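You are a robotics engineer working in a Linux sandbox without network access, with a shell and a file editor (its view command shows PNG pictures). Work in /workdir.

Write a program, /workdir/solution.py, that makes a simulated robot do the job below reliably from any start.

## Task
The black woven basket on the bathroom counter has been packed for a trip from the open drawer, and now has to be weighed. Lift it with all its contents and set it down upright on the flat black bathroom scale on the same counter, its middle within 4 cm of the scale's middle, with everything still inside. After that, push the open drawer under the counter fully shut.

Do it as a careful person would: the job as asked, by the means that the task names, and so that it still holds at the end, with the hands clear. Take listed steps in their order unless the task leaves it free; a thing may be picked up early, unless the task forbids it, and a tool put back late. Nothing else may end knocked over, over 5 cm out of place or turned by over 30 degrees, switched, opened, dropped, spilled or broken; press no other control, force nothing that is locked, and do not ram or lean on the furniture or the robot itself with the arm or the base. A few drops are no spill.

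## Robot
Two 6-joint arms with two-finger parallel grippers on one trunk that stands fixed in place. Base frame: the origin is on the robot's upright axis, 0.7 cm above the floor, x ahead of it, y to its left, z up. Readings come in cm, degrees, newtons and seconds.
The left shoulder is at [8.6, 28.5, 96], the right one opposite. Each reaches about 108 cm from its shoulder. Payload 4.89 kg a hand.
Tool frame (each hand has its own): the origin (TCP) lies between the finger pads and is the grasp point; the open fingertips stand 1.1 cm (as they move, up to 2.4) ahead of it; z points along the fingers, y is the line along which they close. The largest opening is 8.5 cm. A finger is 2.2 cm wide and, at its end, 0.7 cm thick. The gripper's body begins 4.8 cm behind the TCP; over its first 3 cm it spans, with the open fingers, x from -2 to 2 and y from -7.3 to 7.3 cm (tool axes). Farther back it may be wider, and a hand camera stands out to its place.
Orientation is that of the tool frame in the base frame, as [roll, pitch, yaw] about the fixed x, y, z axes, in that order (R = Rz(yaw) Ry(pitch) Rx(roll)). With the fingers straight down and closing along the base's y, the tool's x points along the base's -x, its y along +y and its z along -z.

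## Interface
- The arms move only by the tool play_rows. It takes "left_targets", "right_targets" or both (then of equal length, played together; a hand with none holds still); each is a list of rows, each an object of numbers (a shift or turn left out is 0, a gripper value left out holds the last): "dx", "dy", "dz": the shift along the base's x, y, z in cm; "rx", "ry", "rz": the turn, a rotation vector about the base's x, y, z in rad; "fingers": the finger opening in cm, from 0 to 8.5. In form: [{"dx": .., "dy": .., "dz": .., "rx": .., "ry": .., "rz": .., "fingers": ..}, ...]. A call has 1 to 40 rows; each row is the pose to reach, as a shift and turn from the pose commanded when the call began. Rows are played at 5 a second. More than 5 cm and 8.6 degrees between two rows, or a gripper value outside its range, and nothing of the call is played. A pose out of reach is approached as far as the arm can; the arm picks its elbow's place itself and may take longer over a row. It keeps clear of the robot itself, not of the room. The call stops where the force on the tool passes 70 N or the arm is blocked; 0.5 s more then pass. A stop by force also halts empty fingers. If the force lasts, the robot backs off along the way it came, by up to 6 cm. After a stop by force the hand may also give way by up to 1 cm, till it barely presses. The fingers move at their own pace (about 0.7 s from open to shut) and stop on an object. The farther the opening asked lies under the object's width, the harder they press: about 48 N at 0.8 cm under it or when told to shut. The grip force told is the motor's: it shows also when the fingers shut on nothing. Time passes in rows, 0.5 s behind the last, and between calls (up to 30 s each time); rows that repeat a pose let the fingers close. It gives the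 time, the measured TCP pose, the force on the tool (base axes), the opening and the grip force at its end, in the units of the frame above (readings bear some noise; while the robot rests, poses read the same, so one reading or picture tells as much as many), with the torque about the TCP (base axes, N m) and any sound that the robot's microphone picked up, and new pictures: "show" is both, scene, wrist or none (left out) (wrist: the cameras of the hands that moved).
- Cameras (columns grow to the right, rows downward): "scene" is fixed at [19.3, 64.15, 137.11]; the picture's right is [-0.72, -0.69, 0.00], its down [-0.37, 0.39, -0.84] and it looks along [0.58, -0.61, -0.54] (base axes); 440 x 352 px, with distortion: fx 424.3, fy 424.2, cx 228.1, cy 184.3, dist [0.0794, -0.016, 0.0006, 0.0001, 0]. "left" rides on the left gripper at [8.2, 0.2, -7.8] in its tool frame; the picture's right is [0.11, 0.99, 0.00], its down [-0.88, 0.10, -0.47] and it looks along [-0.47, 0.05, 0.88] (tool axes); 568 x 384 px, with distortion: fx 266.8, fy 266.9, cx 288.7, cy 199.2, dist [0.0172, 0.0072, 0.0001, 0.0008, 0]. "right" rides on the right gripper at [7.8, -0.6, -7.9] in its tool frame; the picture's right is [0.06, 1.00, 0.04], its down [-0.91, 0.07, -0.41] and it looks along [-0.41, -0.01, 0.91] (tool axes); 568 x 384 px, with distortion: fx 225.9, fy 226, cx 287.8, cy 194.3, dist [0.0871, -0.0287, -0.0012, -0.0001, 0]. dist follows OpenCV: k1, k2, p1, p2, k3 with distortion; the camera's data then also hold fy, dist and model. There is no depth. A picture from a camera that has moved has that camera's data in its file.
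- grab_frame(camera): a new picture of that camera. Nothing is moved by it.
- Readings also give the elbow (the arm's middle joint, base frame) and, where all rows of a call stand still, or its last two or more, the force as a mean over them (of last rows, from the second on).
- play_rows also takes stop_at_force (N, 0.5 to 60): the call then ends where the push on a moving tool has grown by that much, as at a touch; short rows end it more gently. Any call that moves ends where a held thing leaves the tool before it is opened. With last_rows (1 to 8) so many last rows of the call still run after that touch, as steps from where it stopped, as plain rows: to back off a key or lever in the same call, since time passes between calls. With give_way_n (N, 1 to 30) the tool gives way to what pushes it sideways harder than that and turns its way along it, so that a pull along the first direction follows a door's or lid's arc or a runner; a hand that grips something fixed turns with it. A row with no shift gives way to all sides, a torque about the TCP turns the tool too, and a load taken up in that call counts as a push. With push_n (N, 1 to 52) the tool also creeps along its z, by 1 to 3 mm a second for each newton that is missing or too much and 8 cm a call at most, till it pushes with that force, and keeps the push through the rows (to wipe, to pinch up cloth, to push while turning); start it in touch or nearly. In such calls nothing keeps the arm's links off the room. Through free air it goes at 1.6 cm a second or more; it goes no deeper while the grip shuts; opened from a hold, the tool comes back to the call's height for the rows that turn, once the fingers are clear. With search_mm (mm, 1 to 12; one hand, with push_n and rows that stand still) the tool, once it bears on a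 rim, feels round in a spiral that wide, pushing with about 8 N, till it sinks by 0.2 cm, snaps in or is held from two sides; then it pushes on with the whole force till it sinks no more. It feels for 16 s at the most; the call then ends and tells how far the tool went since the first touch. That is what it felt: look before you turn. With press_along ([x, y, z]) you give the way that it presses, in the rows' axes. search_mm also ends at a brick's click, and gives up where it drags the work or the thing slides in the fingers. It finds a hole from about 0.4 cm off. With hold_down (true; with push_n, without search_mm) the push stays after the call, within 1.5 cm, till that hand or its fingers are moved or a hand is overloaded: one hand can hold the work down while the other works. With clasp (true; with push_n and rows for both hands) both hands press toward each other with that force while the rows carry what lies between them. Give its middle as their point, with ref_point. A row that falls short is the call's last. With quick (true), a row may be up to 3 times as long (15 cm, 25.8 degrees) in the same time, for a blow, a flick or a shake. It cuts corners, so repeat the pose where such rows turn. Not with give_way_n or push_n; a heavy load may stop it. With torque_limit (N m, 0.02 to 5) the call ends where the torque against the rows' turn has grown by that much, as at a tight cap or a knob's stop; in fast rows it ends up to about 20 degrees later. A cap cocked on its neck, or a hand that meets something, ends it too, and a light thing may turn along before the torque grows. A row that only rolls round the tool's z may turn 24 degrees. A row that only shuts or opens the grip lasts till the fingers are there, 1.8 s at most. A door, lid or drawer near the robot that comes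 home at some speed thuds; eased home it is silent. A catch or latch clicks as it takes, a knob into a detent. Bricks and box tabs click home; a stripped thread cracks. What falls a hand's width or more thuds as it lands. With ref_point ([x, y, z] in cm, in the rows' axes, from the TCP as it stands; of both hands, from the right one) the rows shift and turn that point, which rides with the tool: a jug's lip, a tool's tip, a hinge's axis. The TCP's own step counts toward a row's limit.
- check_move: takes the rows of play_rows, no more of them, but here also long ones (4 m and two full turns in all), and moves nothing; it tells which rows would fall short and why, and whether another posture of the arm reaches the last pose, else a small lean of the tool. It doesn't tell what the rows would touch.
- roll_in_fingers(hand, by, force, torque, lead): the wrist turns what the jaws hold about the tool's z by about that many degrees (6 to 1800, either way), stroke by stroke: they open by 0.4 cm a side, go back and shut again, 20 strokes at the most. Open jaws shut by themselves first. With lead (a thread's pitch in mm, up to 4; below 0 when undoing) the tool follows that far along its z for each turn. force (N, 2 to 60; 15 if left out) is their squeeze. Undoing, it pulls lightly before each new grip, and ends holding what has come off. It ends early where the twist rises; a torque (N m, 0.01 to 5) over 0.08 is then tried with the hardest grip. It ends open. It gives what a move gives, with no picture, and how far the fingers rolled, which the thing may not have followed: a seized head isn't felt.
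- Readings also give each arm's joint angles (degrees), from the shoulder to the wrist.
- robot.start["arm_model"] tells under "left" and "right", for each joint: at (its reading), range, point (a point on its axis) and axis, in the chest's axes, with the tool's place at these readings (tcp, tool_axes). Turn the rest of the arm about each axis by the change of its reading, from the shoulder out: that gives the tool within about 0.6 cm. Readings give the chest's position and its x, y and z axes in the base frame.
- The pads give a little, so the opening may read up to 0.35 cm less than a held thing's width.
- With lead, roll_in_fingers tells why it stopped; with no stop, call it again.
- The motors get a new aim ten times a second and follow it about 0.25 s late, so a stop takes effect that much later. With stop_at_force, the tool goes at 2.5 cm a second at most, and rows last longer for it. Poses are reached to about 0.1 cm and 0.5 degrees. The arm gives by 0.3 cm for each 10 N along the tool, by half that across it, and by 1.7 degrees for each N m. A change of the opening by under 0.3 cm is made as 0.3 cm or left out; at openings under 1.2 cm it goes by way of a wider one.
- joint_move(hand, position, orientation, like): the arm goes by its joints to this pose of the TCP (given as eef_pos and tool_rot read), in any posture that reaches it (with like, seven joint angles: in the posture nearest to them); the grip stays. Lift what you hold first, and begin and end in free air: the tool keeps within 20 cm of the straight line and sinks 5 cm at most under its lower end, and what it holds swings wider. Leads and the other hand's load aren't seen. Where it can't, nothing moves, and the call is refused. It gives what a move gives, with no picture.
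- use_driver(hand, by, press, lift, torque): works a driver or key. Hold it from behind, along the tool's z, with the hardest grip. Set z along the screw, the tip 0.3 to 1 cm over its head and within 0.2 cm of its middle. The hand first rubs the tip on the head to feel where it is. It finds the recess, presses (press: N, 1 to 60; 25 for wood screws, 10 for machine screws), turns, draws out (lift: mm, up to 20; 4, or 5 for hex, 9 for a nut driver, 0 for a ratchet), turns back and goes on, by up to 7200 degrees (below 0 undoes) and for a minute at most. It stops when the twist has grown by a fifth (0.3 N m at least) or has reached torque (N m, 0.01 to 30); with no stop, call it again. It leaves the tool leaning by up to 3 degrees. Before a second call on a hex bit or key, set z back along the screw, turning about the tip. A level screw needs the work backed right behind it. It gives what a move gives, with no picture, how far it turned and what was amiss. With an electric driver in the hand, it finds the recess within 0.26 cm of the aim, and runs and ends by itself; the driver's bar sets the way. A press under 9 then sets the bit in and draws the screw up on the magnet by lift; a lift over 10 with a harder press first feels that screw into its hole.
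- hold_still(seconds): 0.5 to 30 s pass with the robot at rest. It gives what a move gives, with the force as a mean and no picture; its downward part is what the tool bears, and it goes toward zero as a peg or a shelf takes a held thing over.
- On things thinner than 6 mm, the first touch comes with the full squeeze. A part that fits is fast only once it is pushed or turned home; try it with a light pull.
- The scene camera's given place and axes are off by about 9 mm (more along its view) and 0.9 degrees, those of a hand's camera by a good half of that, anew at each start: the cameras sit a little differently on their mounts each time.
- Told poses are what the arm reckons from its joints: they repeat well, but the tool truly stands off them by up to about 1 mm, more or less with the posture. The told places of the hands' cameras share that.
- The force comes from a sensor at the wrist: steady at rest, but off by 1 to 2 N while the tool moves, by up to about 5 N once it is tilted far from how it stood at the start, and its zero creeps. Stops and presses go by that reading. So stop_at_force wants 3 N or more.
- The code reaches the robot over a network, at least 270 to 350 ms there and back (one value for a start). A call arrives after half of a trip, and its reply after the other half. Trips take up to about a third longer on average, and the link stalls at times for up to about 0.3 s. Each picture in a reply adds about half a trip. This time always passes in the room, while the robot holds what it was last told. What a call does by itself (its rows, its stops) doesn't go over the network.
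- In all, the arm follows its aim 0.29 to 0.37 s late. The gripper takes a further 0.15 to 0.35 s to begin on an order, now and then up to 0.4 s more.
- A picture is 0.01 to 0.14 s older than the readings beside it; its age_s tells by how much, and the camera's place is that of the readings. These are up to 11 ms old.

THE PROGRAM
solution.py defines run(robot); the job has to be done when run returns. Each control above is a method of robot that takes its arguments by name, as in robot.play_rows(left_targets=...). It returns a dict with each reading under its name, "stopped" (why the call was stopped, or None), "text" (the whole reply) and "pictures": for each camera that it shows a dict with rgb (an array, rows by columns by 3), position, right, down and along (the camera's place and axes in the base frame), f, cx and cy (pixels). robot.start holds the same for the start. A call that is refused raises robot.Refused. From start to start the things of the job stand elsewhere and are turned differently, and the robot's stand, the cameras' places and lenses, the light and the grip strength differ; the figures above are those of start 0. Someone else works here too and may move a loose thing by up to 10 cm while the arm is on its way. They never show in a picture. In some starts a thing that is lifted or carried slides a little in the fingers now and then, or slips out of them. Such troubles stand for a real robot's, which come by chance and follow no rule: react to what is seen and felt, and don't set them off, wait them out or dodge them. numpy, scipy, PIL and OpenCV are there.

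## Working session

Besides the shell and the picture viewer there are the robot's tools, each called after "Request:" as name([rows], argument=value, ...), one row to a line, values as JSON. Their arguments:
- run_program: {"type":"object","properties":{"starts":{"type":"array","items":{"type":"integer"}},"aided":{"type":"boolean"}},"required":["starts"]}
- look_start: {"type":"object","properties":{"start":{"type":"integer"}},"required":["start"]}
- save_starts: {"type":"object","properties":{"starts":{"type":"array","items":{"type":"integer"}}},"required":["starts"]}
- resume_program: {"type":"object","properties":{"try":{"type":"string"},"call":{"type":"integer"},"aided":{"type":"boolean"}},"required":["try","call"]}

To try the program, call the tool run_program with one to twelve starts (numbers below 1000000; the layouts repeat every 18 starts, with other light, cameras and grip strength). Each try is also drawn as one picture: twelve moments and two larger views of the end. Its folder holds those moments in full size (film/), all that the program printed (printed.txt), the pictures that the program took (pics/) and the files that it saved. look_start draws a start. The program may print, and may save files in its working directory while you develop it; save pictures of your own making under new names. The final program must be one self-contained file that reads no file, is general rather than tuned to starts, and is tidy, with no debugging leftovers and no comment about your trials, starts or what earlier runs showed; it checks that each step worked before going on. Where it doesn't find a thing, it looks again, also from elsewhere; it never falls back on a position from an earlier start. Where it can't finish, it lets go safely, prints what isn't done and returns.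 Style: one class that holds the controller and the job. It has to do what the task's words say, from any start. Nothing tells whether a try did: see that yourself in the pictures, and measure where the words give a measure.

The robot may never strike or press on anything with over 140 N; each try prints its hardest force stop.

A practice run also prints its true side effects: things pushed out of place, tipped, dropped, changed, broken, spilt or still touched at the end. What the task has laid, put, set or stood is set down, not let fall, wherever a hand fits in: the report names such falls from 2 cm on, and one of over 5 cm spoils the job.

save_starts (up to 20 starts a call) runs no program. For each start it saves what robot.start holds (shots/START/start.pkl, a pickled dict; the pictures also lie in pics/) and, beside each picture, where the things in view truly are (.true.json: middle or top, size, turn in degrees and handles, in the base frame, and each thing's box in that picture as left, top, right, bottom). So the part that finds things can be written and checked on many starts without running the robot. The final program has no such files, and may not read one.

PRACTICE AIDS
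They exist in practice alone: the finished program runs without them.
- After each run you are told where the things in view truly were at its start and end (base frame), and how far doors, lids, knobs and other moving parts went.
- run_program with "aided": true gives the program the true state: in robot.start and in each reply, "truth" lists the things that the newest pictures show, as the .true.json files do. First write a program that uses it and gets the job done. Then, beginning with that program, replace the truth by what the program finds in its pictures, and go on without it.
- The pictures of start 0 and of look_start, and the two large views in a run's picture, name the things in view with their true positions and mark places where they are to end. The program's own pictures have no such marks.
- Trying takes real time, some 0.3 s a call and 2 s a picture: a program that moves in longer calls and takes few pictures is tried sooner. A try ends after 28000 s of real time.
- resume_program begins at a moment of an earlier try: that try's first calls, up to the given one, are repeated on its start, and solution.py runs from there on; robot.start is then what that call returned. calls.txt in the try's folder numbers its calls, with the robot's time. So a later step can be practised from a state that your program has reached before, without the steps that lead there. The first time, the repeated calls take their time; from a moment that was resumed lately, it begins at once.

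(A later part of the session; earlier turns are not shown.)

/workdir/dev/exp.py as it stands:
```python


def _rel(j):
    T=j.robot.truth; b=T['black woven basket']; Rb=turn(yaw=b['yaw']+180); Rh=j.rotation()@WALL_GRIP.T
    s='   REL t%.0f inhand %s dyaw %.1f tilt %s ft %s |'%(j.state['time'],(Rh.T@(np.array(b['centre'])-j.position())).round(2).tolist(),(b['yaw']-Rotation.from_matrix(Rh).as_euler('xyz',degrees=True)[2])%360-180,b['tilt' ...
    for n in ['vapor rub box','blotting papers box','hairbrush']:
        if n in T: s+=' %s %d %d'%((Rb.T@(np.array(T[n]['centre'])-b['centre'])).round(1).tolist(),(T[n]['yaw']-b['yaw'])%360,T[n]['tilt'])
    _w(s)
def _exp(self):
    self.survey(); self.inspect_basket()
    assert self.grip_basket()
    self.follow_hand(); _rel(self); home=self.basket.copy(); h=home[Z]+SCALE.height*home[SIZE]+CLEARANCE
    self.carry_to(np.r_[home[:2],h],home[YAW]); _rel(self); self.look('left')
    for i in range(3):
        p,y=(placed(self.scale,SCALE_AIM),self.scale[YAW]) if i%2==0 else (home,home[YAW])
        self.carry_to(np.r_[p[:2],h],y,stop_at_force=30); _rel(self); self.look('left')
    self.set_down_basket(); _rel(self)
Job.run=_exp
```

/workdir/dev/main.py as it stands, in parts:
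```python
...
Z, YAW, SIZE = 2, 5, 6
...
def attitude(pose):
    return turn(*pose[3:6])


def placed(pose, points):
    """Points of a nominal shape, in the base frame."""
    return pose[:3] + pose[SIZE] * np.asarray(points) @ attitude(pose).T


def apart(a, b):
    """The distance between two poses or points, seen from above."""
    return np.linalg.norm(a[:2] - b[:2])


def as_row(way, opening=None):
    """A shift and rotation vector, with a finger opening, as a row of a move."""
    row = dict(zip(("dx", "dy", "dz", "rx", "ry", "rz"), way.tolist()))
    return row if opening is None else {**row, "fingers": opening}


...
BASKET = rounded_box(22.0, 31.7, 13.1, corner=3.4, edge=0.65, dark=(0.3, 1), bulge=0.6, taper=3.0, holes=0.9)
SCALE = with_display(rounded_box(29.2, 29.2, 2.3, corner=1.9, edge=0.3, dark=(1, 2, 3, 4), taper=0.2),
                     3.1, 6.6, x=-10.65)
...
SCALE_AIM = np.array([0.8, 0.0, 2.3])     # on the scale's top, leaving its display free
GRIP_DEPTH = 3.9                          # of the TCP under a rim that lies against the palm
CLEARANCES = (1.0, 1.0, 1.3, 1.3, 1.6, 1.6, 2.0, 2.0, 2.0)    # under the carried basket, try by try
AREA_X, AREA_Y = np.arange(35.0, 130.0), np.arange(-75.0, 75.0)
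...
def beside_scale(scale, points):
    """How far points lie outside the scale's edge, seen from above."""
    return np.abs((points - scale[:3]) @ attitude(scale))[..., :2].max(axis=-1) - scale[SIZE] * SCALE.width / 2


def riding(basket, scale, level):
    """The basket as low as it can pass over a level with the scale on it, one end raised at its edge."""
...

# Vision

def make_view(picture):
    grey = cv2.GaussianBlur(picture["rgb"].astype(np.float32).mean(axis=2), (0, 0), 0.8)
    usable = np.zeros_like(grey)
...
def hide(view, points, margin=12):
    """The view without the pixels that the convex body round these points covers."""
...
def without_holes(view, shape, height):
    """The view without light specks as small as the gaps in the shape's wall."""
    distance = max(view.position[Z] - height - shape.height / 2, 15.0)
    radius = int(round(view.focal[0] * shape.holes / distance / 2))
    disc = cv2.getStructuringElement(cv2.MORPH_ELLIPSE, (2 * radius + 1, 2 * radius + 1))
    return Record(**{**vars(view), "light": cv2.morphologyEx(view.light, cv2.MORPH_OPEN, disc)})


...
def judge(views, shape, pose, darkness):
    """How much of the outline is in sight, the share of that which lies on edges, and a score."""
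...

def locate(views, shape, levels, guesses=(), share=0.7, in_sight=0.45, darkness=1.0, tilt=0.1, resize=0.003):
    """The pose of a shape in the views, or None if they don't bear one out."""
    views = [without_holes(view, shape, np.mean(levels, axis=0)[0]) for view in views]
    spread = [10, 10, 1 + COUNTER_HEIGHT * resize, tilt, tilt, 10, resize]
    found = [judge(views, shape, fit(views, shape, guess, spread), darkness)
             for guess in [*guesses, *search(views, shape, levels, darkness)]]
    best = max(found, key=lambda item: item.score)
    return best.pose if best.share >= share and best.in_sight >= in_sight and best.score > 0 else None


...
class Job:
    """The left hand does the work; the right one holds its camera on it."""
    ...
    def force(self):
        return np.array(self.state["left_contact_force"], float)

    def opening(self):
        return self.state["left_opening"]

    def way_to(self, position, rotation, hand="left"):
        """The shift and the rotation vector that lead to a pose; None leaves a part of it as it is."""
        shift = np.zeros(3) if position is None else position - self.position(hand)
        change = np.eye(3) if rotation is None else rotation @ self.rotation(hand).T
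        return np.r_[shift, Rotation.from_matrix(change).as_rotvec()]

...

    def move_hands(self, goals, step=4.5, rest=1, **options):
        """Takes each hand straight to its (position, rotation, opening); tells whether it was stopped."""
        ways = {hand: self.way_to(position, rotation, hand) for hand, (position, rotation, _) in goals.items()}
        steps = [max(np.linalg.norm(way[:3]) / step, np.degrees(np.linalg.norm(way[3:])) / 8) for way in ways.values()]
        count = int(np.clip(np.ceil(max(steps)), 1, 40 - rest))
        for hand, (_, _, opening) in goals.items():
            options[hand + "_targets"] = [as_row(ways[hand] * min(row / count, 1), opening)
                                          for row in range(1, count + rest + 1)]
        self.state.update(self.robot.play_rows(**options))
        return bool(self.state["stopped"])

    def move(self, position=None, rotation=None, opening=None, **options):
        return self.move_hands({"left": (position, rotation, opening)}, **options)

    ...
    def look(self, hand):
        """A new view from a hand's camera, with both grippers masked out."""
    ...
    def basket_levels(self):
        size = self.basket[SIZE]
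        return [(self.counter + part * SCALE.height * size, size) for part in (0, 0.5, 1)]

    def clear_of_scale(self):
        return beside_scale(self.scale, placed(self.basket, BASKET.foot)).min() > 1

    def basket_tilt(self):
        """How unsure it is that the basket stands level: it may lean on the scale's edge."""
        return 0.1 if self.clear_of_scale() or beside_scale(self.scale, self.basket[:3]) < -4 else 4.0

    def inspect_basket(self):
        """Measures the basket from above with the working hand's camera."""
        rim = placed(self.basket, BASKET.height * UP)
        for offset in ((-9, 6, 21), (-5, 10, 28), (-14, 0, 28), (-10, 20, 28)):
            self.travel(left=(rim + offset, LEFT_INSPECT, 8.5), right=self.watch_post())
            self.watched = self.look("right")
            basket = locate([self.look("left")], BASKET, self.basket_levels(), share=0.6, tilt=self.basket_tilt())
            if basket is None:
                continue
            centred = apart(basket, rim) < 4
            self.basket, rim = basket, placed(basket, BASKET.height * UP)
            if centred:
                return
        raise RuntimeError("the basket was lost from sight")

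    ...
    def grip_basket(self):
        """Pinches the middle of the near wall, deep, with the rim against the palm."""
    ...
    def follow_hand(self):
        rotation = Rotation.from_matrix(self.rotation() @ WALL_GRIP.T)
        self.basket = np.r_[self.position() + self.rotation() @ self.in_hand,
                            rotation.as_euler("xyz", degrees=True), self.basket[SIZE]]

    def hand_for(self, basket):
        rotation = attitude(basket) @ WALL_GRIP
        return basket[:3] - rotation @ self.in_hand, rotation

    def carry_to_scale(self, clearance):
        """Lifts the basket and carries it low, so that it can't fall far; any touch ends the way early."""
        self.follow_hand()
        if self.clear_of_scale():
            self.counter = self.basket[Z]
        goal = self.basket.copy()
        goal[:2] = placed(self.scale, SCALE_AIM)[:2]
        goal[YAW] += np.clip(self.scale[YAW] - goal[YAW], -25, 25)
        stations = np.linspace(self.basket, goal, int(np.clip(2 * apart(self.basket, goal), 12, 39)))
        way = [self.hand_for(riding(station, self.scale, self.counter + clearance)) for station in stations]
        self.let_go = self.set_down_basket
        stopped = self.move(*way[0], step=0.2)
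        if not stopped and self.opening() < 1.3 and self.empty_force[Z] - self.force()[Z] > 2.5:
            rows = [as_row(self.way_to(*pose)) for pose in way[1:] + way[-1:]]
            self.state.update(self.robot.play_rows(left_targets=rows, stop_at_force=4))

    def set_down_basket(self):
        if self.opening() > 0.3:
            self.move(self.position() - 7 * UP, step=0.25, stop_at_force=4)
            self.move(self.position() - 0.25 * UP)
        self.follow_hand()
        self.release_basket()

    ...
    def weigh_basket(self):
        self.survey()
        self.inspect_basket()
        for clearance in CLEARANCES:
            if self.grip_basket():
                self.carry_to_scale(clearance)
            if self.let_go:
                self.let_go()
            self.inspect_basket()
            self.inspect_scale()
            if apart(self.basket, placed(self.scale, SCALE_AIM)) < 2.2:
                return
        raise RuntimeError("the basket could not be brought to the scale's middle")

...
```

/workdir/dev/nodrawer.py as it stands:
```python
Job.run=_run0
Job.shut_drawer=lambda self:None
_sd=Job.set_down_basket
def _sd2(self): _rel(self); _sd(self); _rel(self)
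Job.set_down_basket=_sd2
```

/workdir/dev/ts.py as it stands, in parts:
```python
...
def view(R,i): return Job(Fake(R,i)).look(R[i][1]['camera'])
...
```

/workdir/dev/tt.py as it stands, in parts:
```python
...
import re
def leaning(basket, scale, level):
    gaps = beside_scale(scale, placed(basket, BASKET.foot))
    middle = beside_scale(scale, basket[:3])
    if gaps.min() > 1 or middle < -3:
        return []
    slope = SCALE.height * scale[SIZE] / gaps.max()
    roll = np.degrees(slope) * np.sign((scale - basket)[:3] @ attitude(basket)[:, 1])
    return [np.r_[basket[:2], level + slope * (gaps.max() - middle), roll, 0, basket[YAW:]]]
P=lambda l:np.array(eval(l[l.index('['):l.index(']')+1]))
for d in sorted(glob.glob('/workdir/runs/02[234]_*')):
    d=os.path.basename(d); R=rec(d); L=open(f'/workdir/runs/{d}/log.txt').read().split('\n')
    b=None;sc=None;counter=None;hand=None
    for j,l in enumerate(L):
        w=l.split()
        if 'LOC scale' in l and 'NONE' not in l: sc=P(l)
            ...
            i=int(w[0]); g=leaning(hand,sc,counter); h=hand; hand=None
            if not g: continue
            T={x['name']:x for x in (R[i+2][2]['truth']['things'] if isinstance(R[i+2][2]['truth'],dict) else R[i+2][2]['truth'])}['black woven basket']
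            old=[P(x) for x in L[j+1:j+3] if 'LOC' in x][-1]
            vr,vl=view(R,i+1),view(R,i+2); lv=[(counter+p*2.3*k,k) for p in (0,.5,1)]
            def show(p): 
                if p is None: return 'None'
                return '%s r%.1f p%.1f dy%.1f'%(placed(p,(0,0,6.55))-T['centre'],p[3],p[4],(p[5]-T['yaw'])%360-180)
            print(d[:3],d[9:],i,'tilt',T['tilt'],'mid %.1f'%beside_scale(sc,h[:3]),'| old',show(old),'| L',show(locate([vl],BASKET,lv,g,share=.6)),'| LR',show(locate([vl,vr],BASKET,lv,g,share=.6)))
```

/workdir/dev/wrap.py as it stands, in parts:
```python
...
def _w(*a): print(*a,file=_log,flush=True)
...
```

View /workdir/dev/t.png

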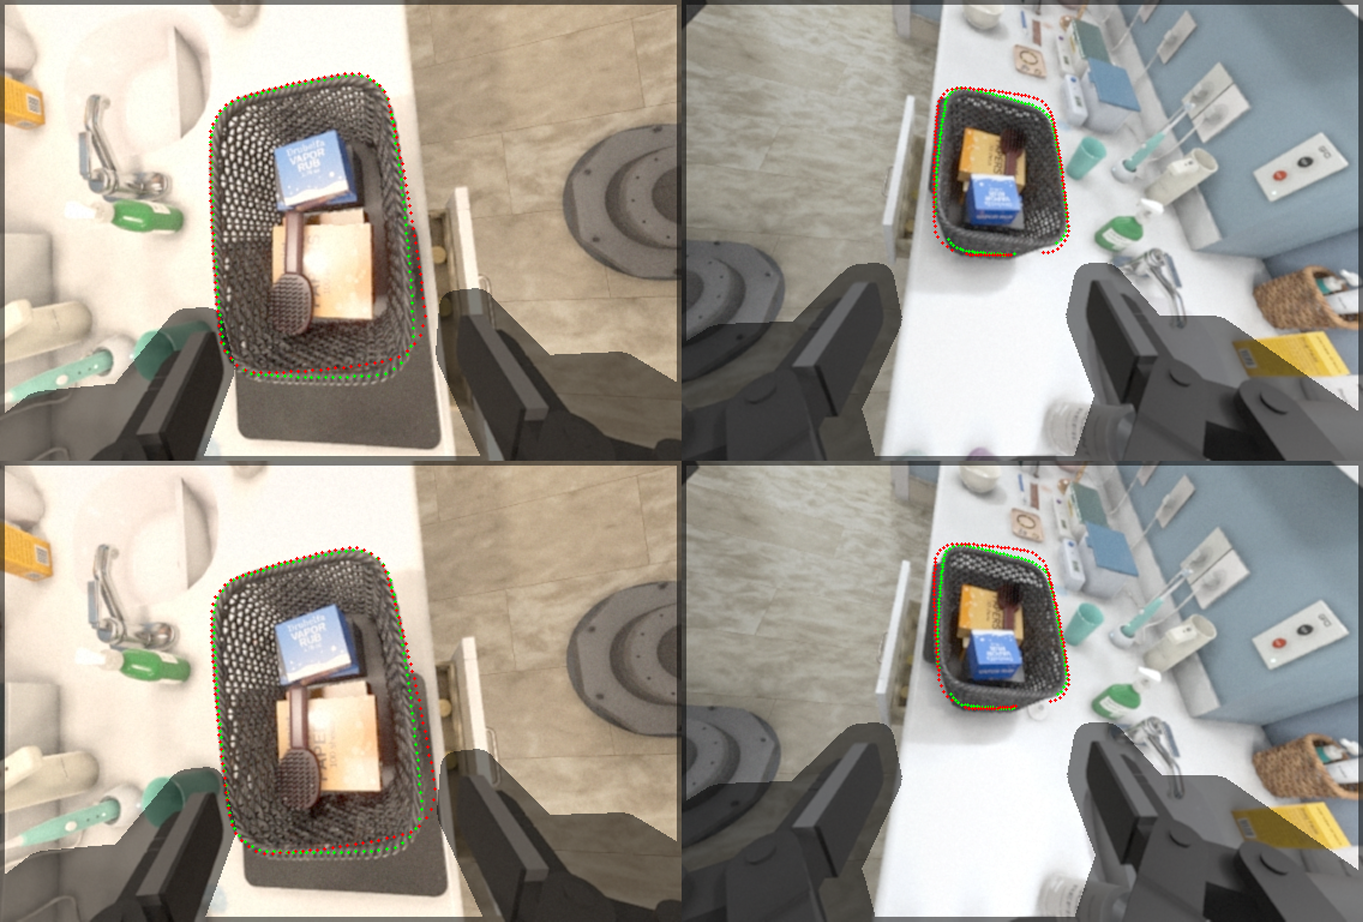

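```bash
cd /workdir/dev && python3 - <<'EOF'
s=open('tt.py').read()
s=s.replace("            if not g: continue\n","")
s=s.replace("vr,vl=view(R,i+1),view(R,i+2);","vr,vl=[hide(view(R,q),placed(sc,SCALE.top)) for q in (i+1,i+2)];")
s=s[:s.index("            print(d[:3]")]+'''            a=locate([vl],BASKET,lv,g,share=.6,in_sight=0.3); b2=locate([vl,vr],BASKET,lv,g,share=.6,in_sight=0.3)
            ja=judge([without_holes(vl,BASKET,counter)],BASKET,a,1) if a is not None else Record(in_sight=0,share=0)
            if beside_scale(sc,h[:3])<14: print(d[1:3],d[9:],i,'t',T['tilt'],'m%.0f'%beside_scale(sc,h[:3]),'| L',show(a),'%.2f %.2f'%(ja.in_sight,ja.share),'| LR',show(b2))
'''
s=s.replace("'%s r%.1f p%.1f dy%.1f'%(placed(p,(0,0,6.55))-T['centre'],p[3],p[4],","'%s r%.0f dy%.1f'%(placed(p,(0,0,6.55))-T['centre'],p[3],")
open('tt.py','w').write(s)
EOF
python3 tt.py
```

```text
22 112 24 t 7 m7 | L [-0.5 -0.2  0.6] r7 dy0.8 0.68 0.93 | LR [-0.6  0.2  0.9] r7 dy0.8
22 112 43 t 0 m-15 | L [-0.5  0.   0.6] r-0 dy1.0 0.68 0.95 | LR [-0.2  0.1  0.8] r0 dy-0.6
22 117 24 t 0 m-15 | L [ 0.5 -0.8 -0.1] r-0 dy0.3 0.65 0.96 | LR [ 0.1 -0.3  0.6] r-0 dy1.3
22 119 24 t 0 m-13 | L [-0.3 -0.3 -0.4] r0 dy0.8 0.67 0.96 | LR [-0.2 -0.2 -0.2] r0 dy1.3
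22 120 43 t 0 m-14 | L [-0.1  0.1  0.7] r0 dy0.4 0.67 0.97 | LR [-0.  -0.1  0.3] r-0 dy1.5
23 112 24 t 0 m-14 | L [-0.5 -0.1  0.6] r-0 dy0.9 0.67 0.94 | LR [-0.2 -0.   0.7] r0 dy-0.7
23 119 24 t 0 m-13 | L [-0.3 -0.2 -0.4] r0 dy0.8 0.67 0.96 | LR [-0.3 -0.2 -0.2] r0 dy1.1
23 119 68 t 0 m-13 | L [-0.3 -0.2 -0.4] r0 dy0.4 0.67 0.95 | LR [-0.3 -0.2 -0.2] r0 dy0.8
24 112 43 t 7 m9 | L [-0.5 -0.1  0.2] r6 dy0.7 0.67 0.92 | LR [-0.7  0.4  0.7] r6 dy0.4
24 112 62 t 10 m0 | L [-0.4 -0.3  0.1] r11 dy0.4 0.59 0.95 | LR [-0.5  0.9  0.6] r11 dy-0.2
24 112 81 t 0 m-15 | L [-0.4 -0.   0.3] r-0 dy0.4 0.68 0.94 | LR [-0.1  0.   0.4] r0 dy-1.4
24 112 103 t 0 m-5 | L [-0.4 -0.3 -0.1] r0 dy0.5 0.44 0.94 | LR [-0.5  0.4  1. ] r0 dy0.3
24 112 144 t 0 m-14 | L [-0.4 -0.1  0.2] r-0 dy0.9 0.66 0.96 | LR [-0.1 -0.   0.4] r0 dy-1.0
24 112 188 t 0 m-15 | L [-0.4 -0.   0.2] r-0 dy0.8 0.66 0.95 | LR [-0.1  0.   0.4] r0 dy-0.6
24 112 210 t 0 m-13 | L [-0.4 -0.1  0.2] r-0 dy0.8 0.67 0.95 | LR [-0.1 -0.   0.4] r0 dy-0.9
24 112 251 t 0 m-15 | L [-0.4 -0.   0.3] r-0 dy1.1 0.66 0.96 | LR [-0.1  0.   0.4] r0 dy-0.7
24 119 62 t 0 m-13 | L [-0.2 -0.2 -0.9] r0 dy0.5 0.68 0.97 | LR [-0.2 -0.2 -0.6] r0 dy0.9
24 119 84 t 0 m-12 | L [-0.2 -0.3 -0.8] r0 dy1.0 0.68 0.97 | LR [-0.2 -0.3 -0.6] r0 dy1.0
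24 119 144 t 7 m5 | L [-0.1 -0.3 -0.9] r7 dy1.1 0.62 0.97 | LR [-0.1 -0.3 -0.9] r7 dy1.2
24 119 163 t 9 m3 | L [-0.2 -0.2 -0.7] r9 dy0.6 0.57 0.98 | LR [-0.2 -0.3 -0.7] r9 dy0.5
24 119 182 t 0 m-10 | L [-0.2 -0.3 -0.8] r0 dy1.2 0.67 0.97 | LR [-0.2 -0.2 -0.6] r0 dy1.0
24 119 201 t 0 m-13 | L [-0.1 -0.3 -0.8] r0 dy0.2 0.67 0.97 | LR [-0.2 -0.3 -0.6] r0 dy0.5
24 119 245 t 0 m-13 | L [-0.2 -0.3 -0.9] r0 dy0.4 0.67 0.97 | LR [-0.3 -0.2 -0.6] r0 dy0.9
24 119 345 t 0 m-13 | L [-0.1 -0.3 -0.9] r0 dy0.8 0.68 0.97 | LR [-0.2 -0.2 -0.6] r0 dy0.9
24 120 43 t 0 m-0 | L [-0.2  0.1  0.6] r0 dy-0.6 0.55 0.98 | LR [ 0.  -0.5 -0.5] r-0 dy-0.7
24 120 62 t 0 m-2 | L [-0.2  0.1  0.6] r-0 dy0.2 0.55 0.98 | LR [ 0.2 -0.3 -0.2] r0 dy-0.4
24 120 81 t 0 m-13 | L [-0.1  0.1  0.6] r0 dy-0.1 0.68 0.97 | LR [-0.  -0.   0.3] r-0 dy0.7
24 120 103 t 0 m-12 | L [-0.   0.2  0.6] r0 dy-0.4 0.68 0.98 | LR [-0.   0.1  0.5] r-0 dy-0.1
24 120 122 t 0 m-3 | L [-0.1  0.   0.5] r0 dy-0.6 0.56 0.98 | LR [ 0.3 -0.4 -0.2] r0 dy-1.2
24 120 156 t 0 m2 | L [-0.2  0.1  0.7] r0 dy0.7 0.51 0.98 | LR [-0.1 -0.6 -0.6] r-0 dy0.4
24 120 175 t 6 m9 | L [-0.2  0.2  0.7] r6 dy-0.1 0.68 0.80 | LR [ 0.6 -0.6 -0.6] r6 dy-1.1
24 120 194 t 0 m14 | L [-0.2  0.2  0.7] r0 dy-0.1 0.71 0.91 | LR [-0.1 -0.3 -0.1] r-0 dy-0.6
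24 120 235 t 0 m-14 | L [-0.1  0.2  0.6] r0 dy0.4 0.68 0.96 | LR [-0.1  0.1  0.3] r-0 dy1.1
24 120 257 t 0 m-8 | L [ 0.2 -0.2  0.2] r0 dy-0.4 0.54 0.97 | LR [ 0.3 -0.4 -0.1] r0 dy-0.4
24 120 298 t 0 m-14 | L [-0.1  0.2  0.6] r0 dy0.1 0.67 0.97 | LR [-0.1  0.   0.3] r-0 dy0.9
24 120 342 t 0 m-14 | L [-0.   0.2  0.6] r0 dy0.3 0.68 0.97 | LR [-0.1  0.   0.2] r-0 dy1.2
```

```bash
cd /workdir/dev && python3 - <<'EOF'
s=open('main.py').read()
def rep(a,b):
    global s
    assert s.count(a)==1,a
    s=s.replace(a,b)
rep('''

# Vision
''','''

def leaning(basket, scale, level):
    """The poses, one or none, in which the basket could lean on the scale's edge about where it is."""
    gaps, middle = beside_scale(scale, placed(basket, BASKET.foot)), beside_scale(scale, basket[:3])
    if gaps.min() > 1 or middle < -3:
        return []
    slope = SCALE.height * scale[SIZE] / gaps.max()
    roll = np.degrees(slope) * np.sign((scale - basket)[:3] @ attitude(basket)[:, 1])
    return [np.r_[basket[:2], level + slope * (gaps.max() - middle), roll, 0, basket[YAW:]]]


# Vision
''')
rep("darkness=1.0, tilt=0.1, resize=0.003):","darkness=1.0, resize=0.003):")
rep("resize, tilt, tilt, 10, resize]","resize, 0.1, 0.1, 10, resize]")
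rep(s[s.index('    def clear_of_scale(self):'):s.index('    def inspect_basket(self):')],'')
rep('''            basket = locate([self.look("left")], BASKET, self.basket_levels(), share=0.6, tilt=self.basket_tilt())
''','''            view = hide(self.look("left"), placed(self.scale, SCALE.top))
            guesses = leaning(self.basket, self.scale, self.counter)
            basket = locate([view], BASKET, self.basket_levels(), guesses, share=0.6, in_sight=0.35)
''')
rep(s[s.index('    def carry_to_scale(self, clearance):'):s.index('    def set_down_basket(self):')],'''    def way_to_scale(self, clearance):
        """The hand's poses that take the held basket from where it is to the scale's middle."""
        self.follow_hand()
        goal = self.basket.copy()
        goal[:2] = placed(self.scale, SCALE_AIM)[:2]
        goal[YAW] += np.clip(self.scale[YAW] - goal[YAW], -25, 25)
        stations = np.linspace(self.basket, goal, int(np.clip(2 * apart(self.basket, goal), 12, 39)))
        return [self.hand_for(riding(station, self.scale, self.counter + clearance)) for station in stations]

    def carry_to_scale(self, clearance):
        """Lifts the basket and carries it low, so that it can't fall far.

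        After a touch or a jolt it goes on a little higher, provided that it hangs as firmly as before.
        """
        self.follow_hand()
        if beside_scale(self.scale, placed(self.basket, BASKET.foot)).min() > 1:
            self.counter = self.basket[Z]
        least_load, widest = 2.5, 1.3
        for higher in (0, 0.4, 0.8):
            way = self.way_to_scale(clearance + higher)
            if self.move(*way[0], step=0.2, rest=3) or self.load() < least_load or self.opening() > widest:
                return
            least_load, widest = max(least_load, 0.7 * self.load()), min(widest, self.opening() + 0.15)
            rows = [as_row(self.way_to(*pose)) for pose in way[1:] + way[-1:]]
            if not self.play(left_targets=rows, stop_at_force=4):
                return

''')
rep('''        self.state.update(self.robot.play_rows(**options))
        return bool(self.state["stopped"])
''','''        return self.play(**options)
''')
rep('''    def move_hands(self, goals, step=4.5, rest=1, **options):
        """Takes each hand straight to its (position, rotation, opening); tells whether it was stopped."""
''','''    def play(self, **arguments):
        """Plays rows, and tells whether they were stopped."""
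        self.state.update(self.robot.play_rows(**arguments))
        return bool(self.state["stopped"])

    def move_hands(self, goals, step=4.5, rest=1, **options):
        """Takes each hand straight to its (position, rotation, opening)."""
''')
rep('''    def opening(self):
''','''    def load(self):
        return self.empty_force[Z] - self.force()[Z]

    def opening(self):
''')
rep('''            if self.grip_basket():
                self.carry_to_scale(clearance)
''','''            if self.grip_basket():
                self.let_go = self.set_down_basket
                self.carry_to_scale(clearance)
''')
rep("CLEARANCES = (1.0, 1.0, 1.3, 1.3, 1.6, 1.6, 2.0, 2.0, 2.0)    # under the carried basket, try by try","CLEARANCES = (1.0,) * 6 + (1.5,) * 3 + (2.0,) * 3    # under the carried basket, grip by grip")
open('main.py','w').write(s)
EOF
cat > mv.py <<'EOF'
# dev: shift the estimates as if someone had moved things
_sv=Job.survey; _ib=Job.inspect_basket
def _case(self): return int(round(abs(self.robot.start['left_eef_pos'][0])*100))%4
def _sv2(self):
    _sv(self); c=CASE(self); _w('  CASE',c)
    self.scale[:2]+={0:(5,8),1:(-8,-5),2:(0,10),3:(0,-10)}.get(c,(0,0))
    self.first=True
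def _ib2(self):
    _ib(self); c=CASE(self)
    if self.first and c>=4:
        d=np.array({4:(6,-7),5:(-7,6),6:(9,0),7:(2.8,0),8:(0,9)}[c],float); self.basket[:2]+=d
    self.first=False
Job.survey=_sv2; Job.inspect_basket=_ib2
EOF
python3 - <<'EOF'
import pickle,glob
for d in sorted(glob.glob('/workdir/runs/012_*')):
    R=pickle.load(open(d+'/rec.pkl','rb')); print(d[-3:],R[0][2]['left_eef_pos'],end='; ')
EOF
```

```text
108 [51.36, 32.15, 114.21]; 109 [57.75, 29.88, 111.27]; 110 [50.34, 24.68, 110.26]; 111 [67.6, 37.48, 106.08]; 112 [43.01, 35.92, 120.34]; 114 [62.4, 34.19, 102.33]; 115 [59.44, 40.49, 118.02]; 117 [52.99, 18.28, 114.57]; 118 [51.08, 23.07, 109.41]; 119 [53.48, 16.78, 100.33]; 120 [52.3, 37.26, 113.23]; 121 [45.48, 32.77, 123.92]; 
```

```bash
cd /workdir/dev && cat >> mv.py <<'EOF'
def CASE(self): return int(np.argmin(np.abs(np.array([51.36,57.75,50.34,67.6,62.4,59.44,52.99,51.08,45.48])-self.robot.start['left_eef_pos'][0])))
_bm=Job.basket_has_moved
def _bm2(self):
    self.nb=getattr(self,'nb',0)+1; r=_bm(self)
    return r or (CASE(self)>=4 and self.nb==2 and self.let_go is not None)
Job.basket_has_moved=_bm2
EOF
(cat main.py wrap.py; echo "_run0=Job.run"; cat exp.py nodrawer.py mv.py) > ../solution.py; python3 -c "import ast;ast.parse(open('/workdir/solution.py').read())"
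```

```text
(no output)
```

Request:
run_program(starts=[109,110,111,114,115,117,118], aided=true)

```text
start 109: the program ran to its end; ended at 158 s after 67 calls; force stops 0; side effects: none; picture: runs/025_start109/film.png
truly, at the start (base frame, cm): black woven basket middle [76.4, -28.1, 83.5], turned 169.0 degrees; bathroom scale pan top [89.2, 23.4, 79.4], turned -103.0 degrees; top far right counter drawer middle [79.0, 4.8, 58.4], slid to 9.3 (shut 0.0, open 35.3); tanning mousse can middle [70.7, -64.0, 86.6], turned -123.0 degrees; room spray can middle [71.0, -49.4, 88.3], turned -98.0 degrees; bathroom scale middle [87.5, 23.8, 78.3], turned -103.0 degrees
truly, at the end (base frame, cm): black woven basket middle [87.2, 24.1, 85.7], turned 166.0 degrees; top far right counter drawer middle [79.0, 4.8, 58.4], slid to 9.3 (shut 0.0, open 35.3); soap dispenser pump middle [105.3, -12.4, 91.9], slid to -0.0 (shut 0.0, open 1.2); vapor rub box middle [84.5, 18.4, 88.7], turned 173.0 degrees; hairbrush middle [91.1, 27.7, 88.8], turned 70.0 degrees; blotting papers box middle [88.2, 28.6, 85.9], turned -108.0 degrees; cotton balls box middle [85.6, 18.1, 83.1], turned 165.0 degrees; basin stopper middle [96.7, -14.5, 78.4], turned 137.0 degrees; soap dispenser middle [106.0, -11.8, 83.6], turned 43.0 degrees; heat patches box middle [88.1, 27.6, 82.2], turned -104.0 degrees; soaking bowl middle [84.4, 60.4, 80.2], turned 177.0 degrees
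truly, parts that move: top far right counter drawer slides from 0 (shut) to 353 (open) mm: 93 at the start, 93 to 93 on the way, 93 at the end; soap dispenser pump slides from 0 (shut) to 12 (open) mm: -0 at the start, -0 to -0 on the way, -0 at the end; left arm of the red reading glasses turns from 0 (shut) to 80 (open) degrees: 0 at the start, 0 to 0 on the way, 0 at the end; right arm of the red reading glasses turns from 0 (shut) to 80 (open) degrees: 0 at the start, 0 to 0 on the way, 0 at the end; pin tin lid turns from 0 (shut) to 110 (open) degrees: -0 at the start, -0 to -0 on the way, -0 at the end; ultrasonic cleaner start button slides from 0 (shut) to 3 (open) mm: -0 at the start, -0 to -0 on the way, -0 at the end; top right counter drawer slides from 0 (shut) to 353 (open) mm: 0 at the start, 0 to 0 on the way, 0 at the end
The basket stands on the scale and the drawer is shut.

start 110: the program ran to its end; ended at 117 s after 52 calls; force stops 0; side effects: none; picture: runs/025_start110/film.png
truly, at the start (base frame, cm): black woven basket middle [76.0, -17.3, 91.4], turned -176.0 degrees; bathroom scale pan top [82.3, 21.5, 86.9], turned -88.0 degrees; top far right counter drawer middle [76.0, 19.0, 63.7], slid to 10.28 (shut 0.0, open 39.1); blotting papers box middle [75.5, -12.2, 91.7], turned -90.0 degrees; hairbrush middle [78.8, -12.1, 94.8], turned 88.0 degrees; vapor rub box middle [75.3, -24.2, 94.7], turned -168.0 degrees; heat patches box middle [75.7, -13.2, 87.6], turned -86.0 degrees; cotton balls box middle [76.5, -24.1, 88.6], turned -176.0 degrees; room spray can middle [72.4, -41.4, 96.7], turned -93.0 degrees; bathroom scale middle [80.5, 21.4, 85.7], turned -88.0 degrees; body mist can middle [81.9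, -41.1, 95.7], turned -108.0 degrees
truly, at the end (base frame, cm): black woven basket middle [80.8, 21.5, 93.9], turned -179.0 degrees; top far right counter drawer middle [76.0, 19.0, 63.7], slid to 10.28 (shut 0.0, open 39.1); vapor rub box middle [79.8, 14.9, 97.2], turned -172.0 degrees; hairbrush middle [83.8, 26.6, 97.3], turned 85.0 degrees; blotting papers box middle [80.5, 26.7, 94.1], turned -93.0 degrees; soap dispenser pump middle [105.0, -5.8, 100.7], slid to -0.0 (shut 0.0, open 1.3); heat patches box middle [80.7, 25.6, 90.0], turned -89.0 degrees; cotton balls box middle [80.9, 14.7, 91.0], turned -180.0 degrees; room spray can middle [72.4, -41.4, 96.7], turned -93.0 degrees; body mist can middle [81.9, -41.1, 95.7], turned -108.0 degrees; basin stopper middle [96.3, -9.7, 85.8], turned 160.0 degrees
truly, parts that move: top far right counter drawer slides from 0 (shut) to 391 (open) mm: 102.8 at the start, 102.8 to 102.8 on the way, 102.8 at the end; soap dispenser pump slides from 0 (shut) to 13 (open) mm: -0 at the start, -0 to -0 on the way, -0 at the end; left arm of the red reading glasses turns from 0 (shut) to 80 (open) degrees: 0 at the start, 0 to 0 on the way, 0 at the end; right arm of the red reading glasses turns from 0 (shut) to 80 (open) degrees: 0 at the start, 0 to 0 on the way, 0 at the end
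The basket stands on the scale and the drawer is shut.

start 111: the program ran to its end; ended at 110 s after 51 calls; force stops 0; side effects: none; picture: runs/025_start111/film.png
truly, at the start (base frame, cm): black woven basket middle [73.2, -16.0, 82.9], turned -177.0 degrees; bathroom scale pan top [78.8, 20.7, 78.7], turned -88.0 degrees; top far right counter drawer middle [72.7, 16.9, 57.5], slid to 9.43 (shut 0.0, open 35.8); vapor rub box middle [72.4, -22.2, 85.9], turned -169.0 degrees; hairbrush middle [75.8, -11.2, 86.0], turned 87.0 degrees; blotting papers box middle [72.7, -11.3, 83.1], turned -91.0 degrees; heat patches box middle [73.0, -12.2, 79.3], turned -87.0 degrees; cotton balls box middle [73.5, -22.2, 80.3], turned -177.0 degrees; room spray can middle [70.1, -38.6, 87.7], turned -92.0 degrees; body mist can middle [78.9, -38.2, 86.8], turned -107.0 degrees; bathroom scale middle [77.1, 20.6, 77.6], turned -88.0 degrees; scent refill can middle [91.8, -34.1, 87.2], turned -102.0 degrees; soap dispenser pump middle [101.8, -9.1, 91.4], slid to -0.0 (shut 0.0, open 1.2); left arm of the red reading glasses middle [75.6, -47.0, 78.6], turned to 0.0 degrees (shut 0.0, open 80.0); jewelry dish middle [91.0, 59.9, 77.1], turned -180.0 degrees; ultrasonic cleaner start button middle [101.5, 50.3, 81.4], slid to -0.0 (shut 0.0, open 0.3)
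truly, at the end (base frame, cm): black woven basket middle [77.6, 20.5, 85.1], turned -179.0 degrees; top far right counter drawer middle [72.7, 16.9, 57.5], slid to 9.43 (shut 0.0, open 35.8); vapor rub box middle [76.7, 14.3, 88.2], turned -171.0 degrees; hairbrush middle [80.4, 25.2, 88.3], turned 85.0 degrees; blotting papers box middle [77.4, 25.2, 85.3], turned -93.0 degrees; room spray can middle [70.1, -38.6, 87.7], turned -92.0 degrees; soap dispenser pump middle [101.8, -9.1, 91.4], slid to -0.0 (shut 0.0, open 1.2); body mist can middle [78.9, -38.2, 86.8], turned -107.0 degrees; cotton balls box middle [77.8, 14.3, 82.5], turned -179.0 degrees; heat patches box middle [77.6, 24.3, 81.6], turned -89.0 degrees; scent refill can middle [91.8, -34.1, 87.2], turned -102.0 degrees
truly, parts that move: top far right counter drawer slides from 0 (shut) to 358 (open) mm: 94.3 at the start, 94.3 to 94.3 on the way, 94.3 at the end; soap dispenser pump slides from 0 (shut) to 12 (open) mm: -0 at the start, -0 to -0 on the way, -0 at the end; left arm of the red reading glasses turns from 0 (shut) to 80 (open) degrees: 0 at the start, 0 to 0 on the way, 0 at the end; ultrasonic cleaner start button slides from 0 (shut) to 3 (open) mm: -0 at the start, -0 to -0 on the way, -0 at the end; right arm of the red reading glasses turns from 0 (shut) to 80 (open) degrees: 0 at the start, 0 to 0 on the way, 0 at the end; pin tin lid turns from 0 (shut) to 110 (open) degrees: -0 at the start, -0 to -0 on the way, -0 at the end
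The basket stands on the scale and the drawer is shut.

start 114: the program ran to its end; ended at 108 s after 42 calls; force stops 0; side effects: none; picture: runs/025_start114/film.png
truly, at the start (base frame, cm): black woven basket middle [74.2, -17.8, 81.3], turned -180.0 degrees; bathroom scale pan top [84.7, 33.8, 77.3], turned -83.0 degrees; top far right counter drawer middle [75.4, 14.7, 56.4], slid to 9.26 (shut 0.0, open 35.2); vapor rub box middle [73.2, -23.9, 84.3], turned -172.0 degrees; bathroom scale middle [83.0, 33.6, 76.2], turned -83.0 degrees; blotting papers box middle [74.0, -13.2, 81.5], turned -94.0 degrees; hairbrush middle [77.0, -13.2, 84.4], turned 84.0 degrees; room spray can middle [71.9, -39.7, 86.1], turned -93.0 degrees; cotton balls box middle [74.3, -23.9, 78.7], turned -180.0 degrees; heat patches box middle [74.2, -14.1, 77.8], turned -90.0 degrees; body mist can middle [80.5, -39.5, 85.1], turned -108.0 degrees
truly, at the end (base frame, cm): black woven basket middle [84.0, 32.8, 83.5], turned -175.0 degrees; top far right counter drawer middle [75.4, 14.7, 56.4], slid to 9.26 (shut 0.0, open 35.2); hairbrush middle [86.3, 37.6, 86.6], turned 89.0 degrees; vapor rub box middle [83.5, 26.6, 86.5], turned -166.0 degrees; blotting papers box middle [83.4, 37.4, 83.7], turned -89.0 degrees; basin stopper middle [88.7, -4.5, 76.2], turned -121.0 degrees; soap dispenser pump middle [105.1, -11.5, 89.7], slid to -0.0 (shut 0.0, open 1.2); soaking bowl middle [76.1, 70.3, 78.1], turned -178.0 degrees; heat patches box middle [83.7, 36.5, 80.0], turned -85.0 degrees; cotton balls box middle [84.6, 26.7, 81.0], turned -174.0 degrees; bathroom scale middle [83.0, 33.6, 76.2], turned -83.0 degrees
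truly, parts that move: top far right counter drawer slides from 0 (shut) to 352 (open) mm: 92.6 at the start, 92.6 to 92.6 on the way, 92.6 at the end; left arm of the red reading glasses turns from 0 (shut) to 80 (open) degrees: 0 at the start, 0 to 0 on the way, 0 at the end; right arm of the red reading glasses turns from 0 (shut) to 80 (open) degrees: 0 at the start, 0 to 0 on the way, 0 at the end; soap dispenser pump slides from 0 (shut) to 12 (open) mm: -0 at the start, -0 to -0 on the way, -0 at the end; ultrasonic cleaner start button slides from 0 (shut) to 3 (open) mm: -0 at the start, -0 to -0 on the way, -0 at the end
The basket stands on the scale and the drawer is shut.

start 115: the program ran to its end; ended at 113 s after 48 calls; force stops 0; side effects: none; picture: runs/025_start115/film.png
truly, at the start (base frame, cm): black woven basket middle [82.7, -9.6, 90.2], turned -177.0 degrees; bathroom scale pan top [95.0, 29.9, 85.7], turned -97.0 degrees; top far right counter drawer middle [80.9, 26.1, 62.6], slid to 10.26 (shut 0.0, open 39.0); vapor rub box middle [81.8, -16.4, 93.5], turned -169.0 degrees; blotting papers box middle [82.3, -4.5, 90.5], turned -91.0 degrees
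truly, at the end (base frame, cm): black woven basket middle [94.6, 29.9, 92.7], turned 173.0 degrees; top far right counter drawer middle [80.9, 26.1, 62.6], slid to 10.26 (shut 0.0, open 39.0); vapor rub box middle [92.4, 23.4, 96.0], turned -180.0 degrees; hairbrush middle [98.3, 34.5, 96.1], turned 76.0 degrees; blotting papers box middle [95.1, 35.0, 92.9], turned -102.0 degrees; heat patches box middle [95.2, 33.9, 88.8], turned -98.0 degrees; soap dispenser pump middle [118.5, 8.2, 99.5], slid to -0.0 (shut 0.0, open 1.3); cotton balls box middle [93.7, 23.2, 89.8], turned 172.0 degrees; basin stopper middle [102.8, -0.1, 84.6], turned -134.0 degrees; body mist can middle [89.9, -33.5, 94.5], turned -105.0 degrees; room spray can middle [80.4, -34.3, 95.5], turned -90.0 degrees; bathroom scale middle [93.2, 30.1, 84.5], turned -97.0 degrees
truly, parts that move: top far right counter drawer slides from 0 (shut) to 390 (open) mm: 102.6 at the start, 102.6 to 102.6 on the way, 102.6 at the end; left arm of the red reading glasses turns from 0 (shut) to 80 (open) degrees: 0 at the start, 0 to 0 on the way, 0 at the end; right arm of the red reading glasses turns from 0 (shut) to 80 (open) degrees: 0 at the start, 0 to 0 on the way, 0 at the end; pin tin lid turns from 0 (shut) to 110 (open) degrees: -0 at the start, -0 to -0 on the way, -0 at the end; soap dispenser pump slides from 0 (shut) to 13 (open) mm: -0 at the start, -0 to -0 on the way, -0 at the end
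The basket stands on the scale and the drawer is shut.

start 117: the program ran to its end; ended at 19 s after 11 calls; force stops 0; side effects: none; picture: runs/025_start117/film.png
truly, at the start (base frame, cm): black woven basket middle [74.4, -29.6, 92.4], turned 178.0 degrees; bathroom scale pan top [90.0, 14.2, 87.8], turned -115.0 degrees; top far right counter drawer middle [79.7, 7.7, 64.2], slid to 10.47 (shut 0.0, open 39.8); hairbrush middle [77.8, -24.6, 95.9], turned 82.0 degrees; blotting papers box middle [74.4, -24.3, 92.7], turned -96.0 degrees; vapor rub box middle [72.9, -36.4, 95.8], turned -174.0 degrees; heat patches box middle [74.6, -25.4, 88.5], turned -92.0 degrees; cotton balls box middle [74.1, -36.5, 89.5], turned 178.0 degrees; room spray can middle [68.1, -52.8, 97.8], turned -100.0 degrees; body mist can middle [77.8, -53.9, 96.7], turned -115.0 degrees; basin stopper middle [94.3, -26.2, 86.7], turned -152.0 degrees
truly, at the end (base frame, cm): black woven basket middle [74.4, -29.6, 92.4], turned 178.0 degrees; bathroom scale pan top [90.0, 14.2, 87.8], turned -115.0 degrees; top far right counter drawer middle [79.7, 7.7, 64.2], slid to 10.47 (shut 0.0, open 39.8); vapor rub box middle [72.9, -36.4, 95.8], turned -174.0 degrees; hairbrush middle [77.8, -24.6, 95.9], turned 82.0 degrees; blotting papers box middle [74.4, -24.3, 92.7], turned -96.0 degrees; cotton balls box middle [74.1, -36.5, 89.5], turned 178.0 degrees; heat patches box middle [74.6, -25.4, 88.5], turned -92.0 degrees; room spray can middle [68.1, -52.8, 97.8], turned -100.0 degrees; body mist can middle [77.8, -53.9, 96.7], turned -115.0 degrees; tanning mousse can middle [67.0, -69.2, 95.9], turned -125.0 degrees; basin stopper middle [94.3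, -26.2, 86.7], turned -152.0 degrees; scent refill can middle [92.6, -51.4, 97.3], turned -110.0 degrees; left arm of the red reading glasses middle [72.8, -63.0, 87.7], turned to 0.0 degrees (shut 0.0, open 80.0); soap dispenser pump middle [104.9, -16.3, 101.9], slid to -0.0 (shut 0.0, open 1.4); right arm of the red reading glasses middle [85.5, -67.0, 87.7], turned to 0.0 degrees (shut 0.0, open 80.0)
truly, parts that move: top far right counter drawer slides from 0 (shut) to 398 (open) mm: 104.7 at the start, 104.7 to 104.7 on the way, 104.7 at the end; soap dispenser pump slides from 0 (shut) to 14 (open) mm: -0 at the start, -0 to -0 on the way, -0 at the end; left arm of the red reading glasses turns from 0 (shut) to 80 (open) degrees: 0 at the start, 0 to 0 on the way, 0 at the end; right arm of the red reading glasses turns from 0 (shut) to 80 (open) degrees: 0 at the start, 0 to 0 on the way, 0 at the end
Not done: the basket is not on the scale and the drawer is not shut (the work is out of the arm's reach).

start 118: the program ran to its end; ended at 99 s after 39 calls; force stops 0; side effects: none; picture: runs/025_start118/film.png
truly, at the start (base frame, cm): black woven basket middle [72.3, -21.9, 85.5], turned -179.0 degrees; bathroom scale pan top [80.6, 30.6, 81.3], turned -102.0 degrees; top far right counter drawer middle [72.4, 12.9, 59.5], slid to 9.67 (shut 0.0, open 36.8); vapor rub box middle [71.3, -28.3, 88.6], turned -171.0 degrees; blotting papers box middle [72.0, -17.0, 85.7], turned -93.0 degrees; hairbrush middle [75.1, -17.1, 88.7], turned 85.0 degrees; heat patches box middle [72.2, -18.0, 81.9], turned -89.0 degrees; cotton balls box middle [72.4, -28.2, 82.8], turned -179.0 degrees; room spray can middle [69.1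, -44.0, 90.5], turned -93.0 degrees; bathroom scale middle [78.9, 30.9, 80.1], turned -102.0 degrees; body mist can middle [78.1, -43.8, 89.5], turned -108.0 degrees
truly, at the end (base frame, cm): black woven basket middle [78.4, 30.7, 87.8], turned 167.0 degrees; top far right counter drawer middle [72.4, 12.9, 59.5], slid to 9.67 (shut 0.0, open 36.8); vapor rub box middle [75.8, 24.8, 91.0], turned 175.0 degrees; hairbrush middle [82.2, 34.8, 91.1], turned 72.0 degrees; blotting papers box middle [79.2, 35.5, 88.1], turned -107.0 degrees; soap dispenser pump middle [101.4, -4.0, 94.3], slid to -0.0 (shut 0.0, open 1.3); cotton balls box middle [77.0, 24.5, 85.2], turned 167.0 degrees; heat patches box middle [79.2, 34.5, 84.2], turned -103.0 degrees; soaking bowl middle [72.9, 71.0, 82.2], turned -178.0 degrees; basin stopper middle [91.2, -5.3, 80.2], turned 143.0 degrees
truly, parts that move: top far right counter drawer slides from 0 (shut) to 368 (open) mm: 96.7 at the start, 96.7 to 96.7 on the way, 96.7 at the end; soap dispenser pump slides from 0 (shut) to 13 (open) mm: -0 at the start, -0 to -0 on the way, -0 at the end; left arm of the red reading glasses turns from 0 (shut) to 80 (open) degrees: 0 at the start, 0 to 0 on the way, 0 at the end; right arm of the red reading glasses turns from 0 (shut) to 80 (open) degrees: 0 at the start, 0 to 0 on the way, 0 at the end
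The basket stands on the scale and the drawer is shut.
```

```bash
cd /workdir && tail -3 runs/025_start117/log.txt | cut -c1-250; python3 - <<'EOF'
import pickle,numpy as np
R=pickle.load(open('runs/025_start117/rec.pkl','rb'))
m=R[0][2]['arm_model']['left']; print(m)
print({k:v for k,v in R[-1][2].items() if k.startswith('left')})
print(R[-1][2]['text'][:400])
EOF
ls shots | wc -l; ls shots | tr '\n' ' '; ls dev
```

```text
8 play 15.5 [65.38, -23.64, 120.87] [-0.1, -2.4, -0.4] [0.25, 0.0, 0.09] 8.5 0.1 [74.4, -29.6, 92.4] 178.0 0 [-1.3, -6.8] [3.2, 5.1] 10.47 
  LOC basket 1 [74.82, -30.26, 85.33, 0.0, -0.0, -2.16, 1.07] sight 0.90 share 0.93 score 0.59 
11 play 18.7 [69.85, -28.93, 108.85] [-0.5, -1.6, 0.4] [0.2, -0.05, 0.07] 5.04 0.0 [74.4, -29.6, 92.4] 178.0 0 [-1.3, -6.8] [3.2, 5.1] 10.47  left hand out of reach, approached as far as the arm can: row 4 (row 4: joint 3 at its end (1 is at the shou
{'at': [12.04, 2.31, 0.0, 87.23, 89.54, 90.0, 12.06], 'range': [[-170.0, 170.0], [-95.0, 112.0], [0.0, 0.0], [2.0, 164.0], [-66.0, 273.0], [-170.0, 170.0], [-175.0, 175.0]], 'point': [[6.0, 42.0, 0.0], [3.12, 28.5, 0.0], [3.12, 28.5, 0.0], [7.53, 40.96, 42.47], [45.86, 32.78, 42.78], [43.21, 20.36, 42.78], [52.99, 18.27, 32.78]], 'axis': [[0.0, 0.0, -1.0], [0.2086, 0.978, 0.0], [0.0, 0.0, 0.0], [0.2086, 0.978, 0.0], [-0.2086, -0.978, 0.0], [0.978, -0.2086, 0.0001], [-0.0001, 0.0, 1.0]], 'slides': [False, False, False, False, False, False, False], 'tcp': [53.0, 18.27, 18.58], 'tool_axes': [[-1.0, -0.0004, -0.0001], [-0.0004, 1.0, 0.0], [0.0001, 0.0, -1.0]]}
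{'left_eef_pos': [69.85, -28.93, 108.85], 'left_tool_rot': [-165.7, -19.5, -96.4], 'left_contact_force': [-0.5, -1.6, 0.4], 'left_moment': [0.2, -0.05, 0.07], 'left_opening': 5.04, 'left_finger_force': 0.0, 'left_joint angles': [37.8, 66.1, 0.0, 3.1, 91.7, 81.5, 125.5], 'left_elbow': [36.31, 17.59, 113.2], 'left hand out of reach, approached as far as the arm can': 'row 4 (row 4: joint 3 at its end (1 is at the shoulder); short by 3.2 cm and 2.0 degrees)', "left joints allow a turn about the tool's z of": [300.0, -50.0]}
time: 18.7
left_eef_pos: [69.85, -28.93, 108.85]
left_tool_rot: [-165.7, -19.5, -96.4]
left_contact_force: [-0.5, -1.6, 0.4]
left_moment: [0.2, -0.05, 0.07]
left_opening: 5.04
left_finger_force: 0.0
left_joint angles: [37.8, 66.1, 0.0, 3.1, 91.7, 81.5, 125.5]
left_elbow: [36.31, 17.59, 113.2]
left hand out of reach, approached as far as the arm can: row 4 (row 4: joint 3 at its end (1 is at the sh
20
0 1 10 11 12 13 14 15 16 17 18 19 2 3 4 5 6 7 8 9 base.py
brief.sh
corr.py
crop.py
cyc.py
exp.py
exp2.py
exp3.py
kin.py
m_left0.png
m_left1.png
m_right0.png
m_right1.png
m_scene0.png
m_scene1.png
main.py
main_v1.py
main_v2.py
main_v3.py
mkrep.py
mont.py
mv.py
nodrawer.py
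one.py
probe.py
push.py
rec.py
rel.py
shape.py
show.sh
snaps.py
summ.py
t.png
td.py
td2.py
tile.py
tl.py
ts.py
ts2.py
tt.py
tv.py
tv2.py
two.py
vis.py
wrap.py
```

```bash
cd /workdir && for s in 109 110; do echo == $s; awk '/CASE/{p=1} p' runs/025_start$s/log.txt | grep -E "LOC|carry_to|set_down" | sed 's/, /,/g' | awk '/LOC|REL/{print substr($0,1,100);next}{print $1,$2,$3,$4,$5,$7,$9,$10,$11,($0~/stopped/)?"STOP":""}'; done
```

```text
== 109
  LOC basket 1 [75.46,-27.74,78.87,0.0,0.01,-11.12,0.95] sight 0.90 share 0.93 score 0.47 
  LOC basket 1 [79.2,17.98,80.17,0.0,-0.0,-17.95,0.96] sight 0.66 share 0.81 score 0.31 
  LOC scale 2 [85.05,23.98,79.47,0.0,-0.0,-13.81,0.95] sight 0.29 share 0.83 score 0.29 
  LOC basket 1 [84.98,23.26,80.24,0.0,0.0,-15.11,0.96] sight 0.67 share 0.86 score 0.35 
  LOC scale 2 [86.47,24.02,79.12,0.0,-0.0,-13.7,0.95] sight 0.27 share 0.94 score 0.31 
  LOC basket 1 [86.23,24.47,81.08,0.0,0.0,-15.06,0.96] sight 0.64 share 0.97 score 0.45 
  LOC scale 2 [86.44,24.09,79.11,-0.0,-0.0,-13.69,0.95] sight 0.35 share 0.93 score 0.42 
== 110
  LOC basket 1 [75.6,-17.58,85.03,-0.0,0.0,4.28,1.06] sight 0.92 share 0.88 score 0.46 
  LOC basket 1 [76.53,-8.62,85.06,0.0,0.0,0.21,1.06] sight 0.93 share 0.81 score 0.42 
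  LOC scale 2 [80.05,21.3,85.06,0.02,0.02,2.04,1.05] sight 0.60 share 0.81 score 0.36 
  LOC basket 1 [80.53,21.26,87.45,0.0,0.0,0.96,1.06] sight 0.68 share 0.96 score 0.48 
  LOC scale 2 [80.22,21.61,85.38,-0.0,-0.0,3.16,1.05] sight 0.47 share 0.69 score 0.31 
```

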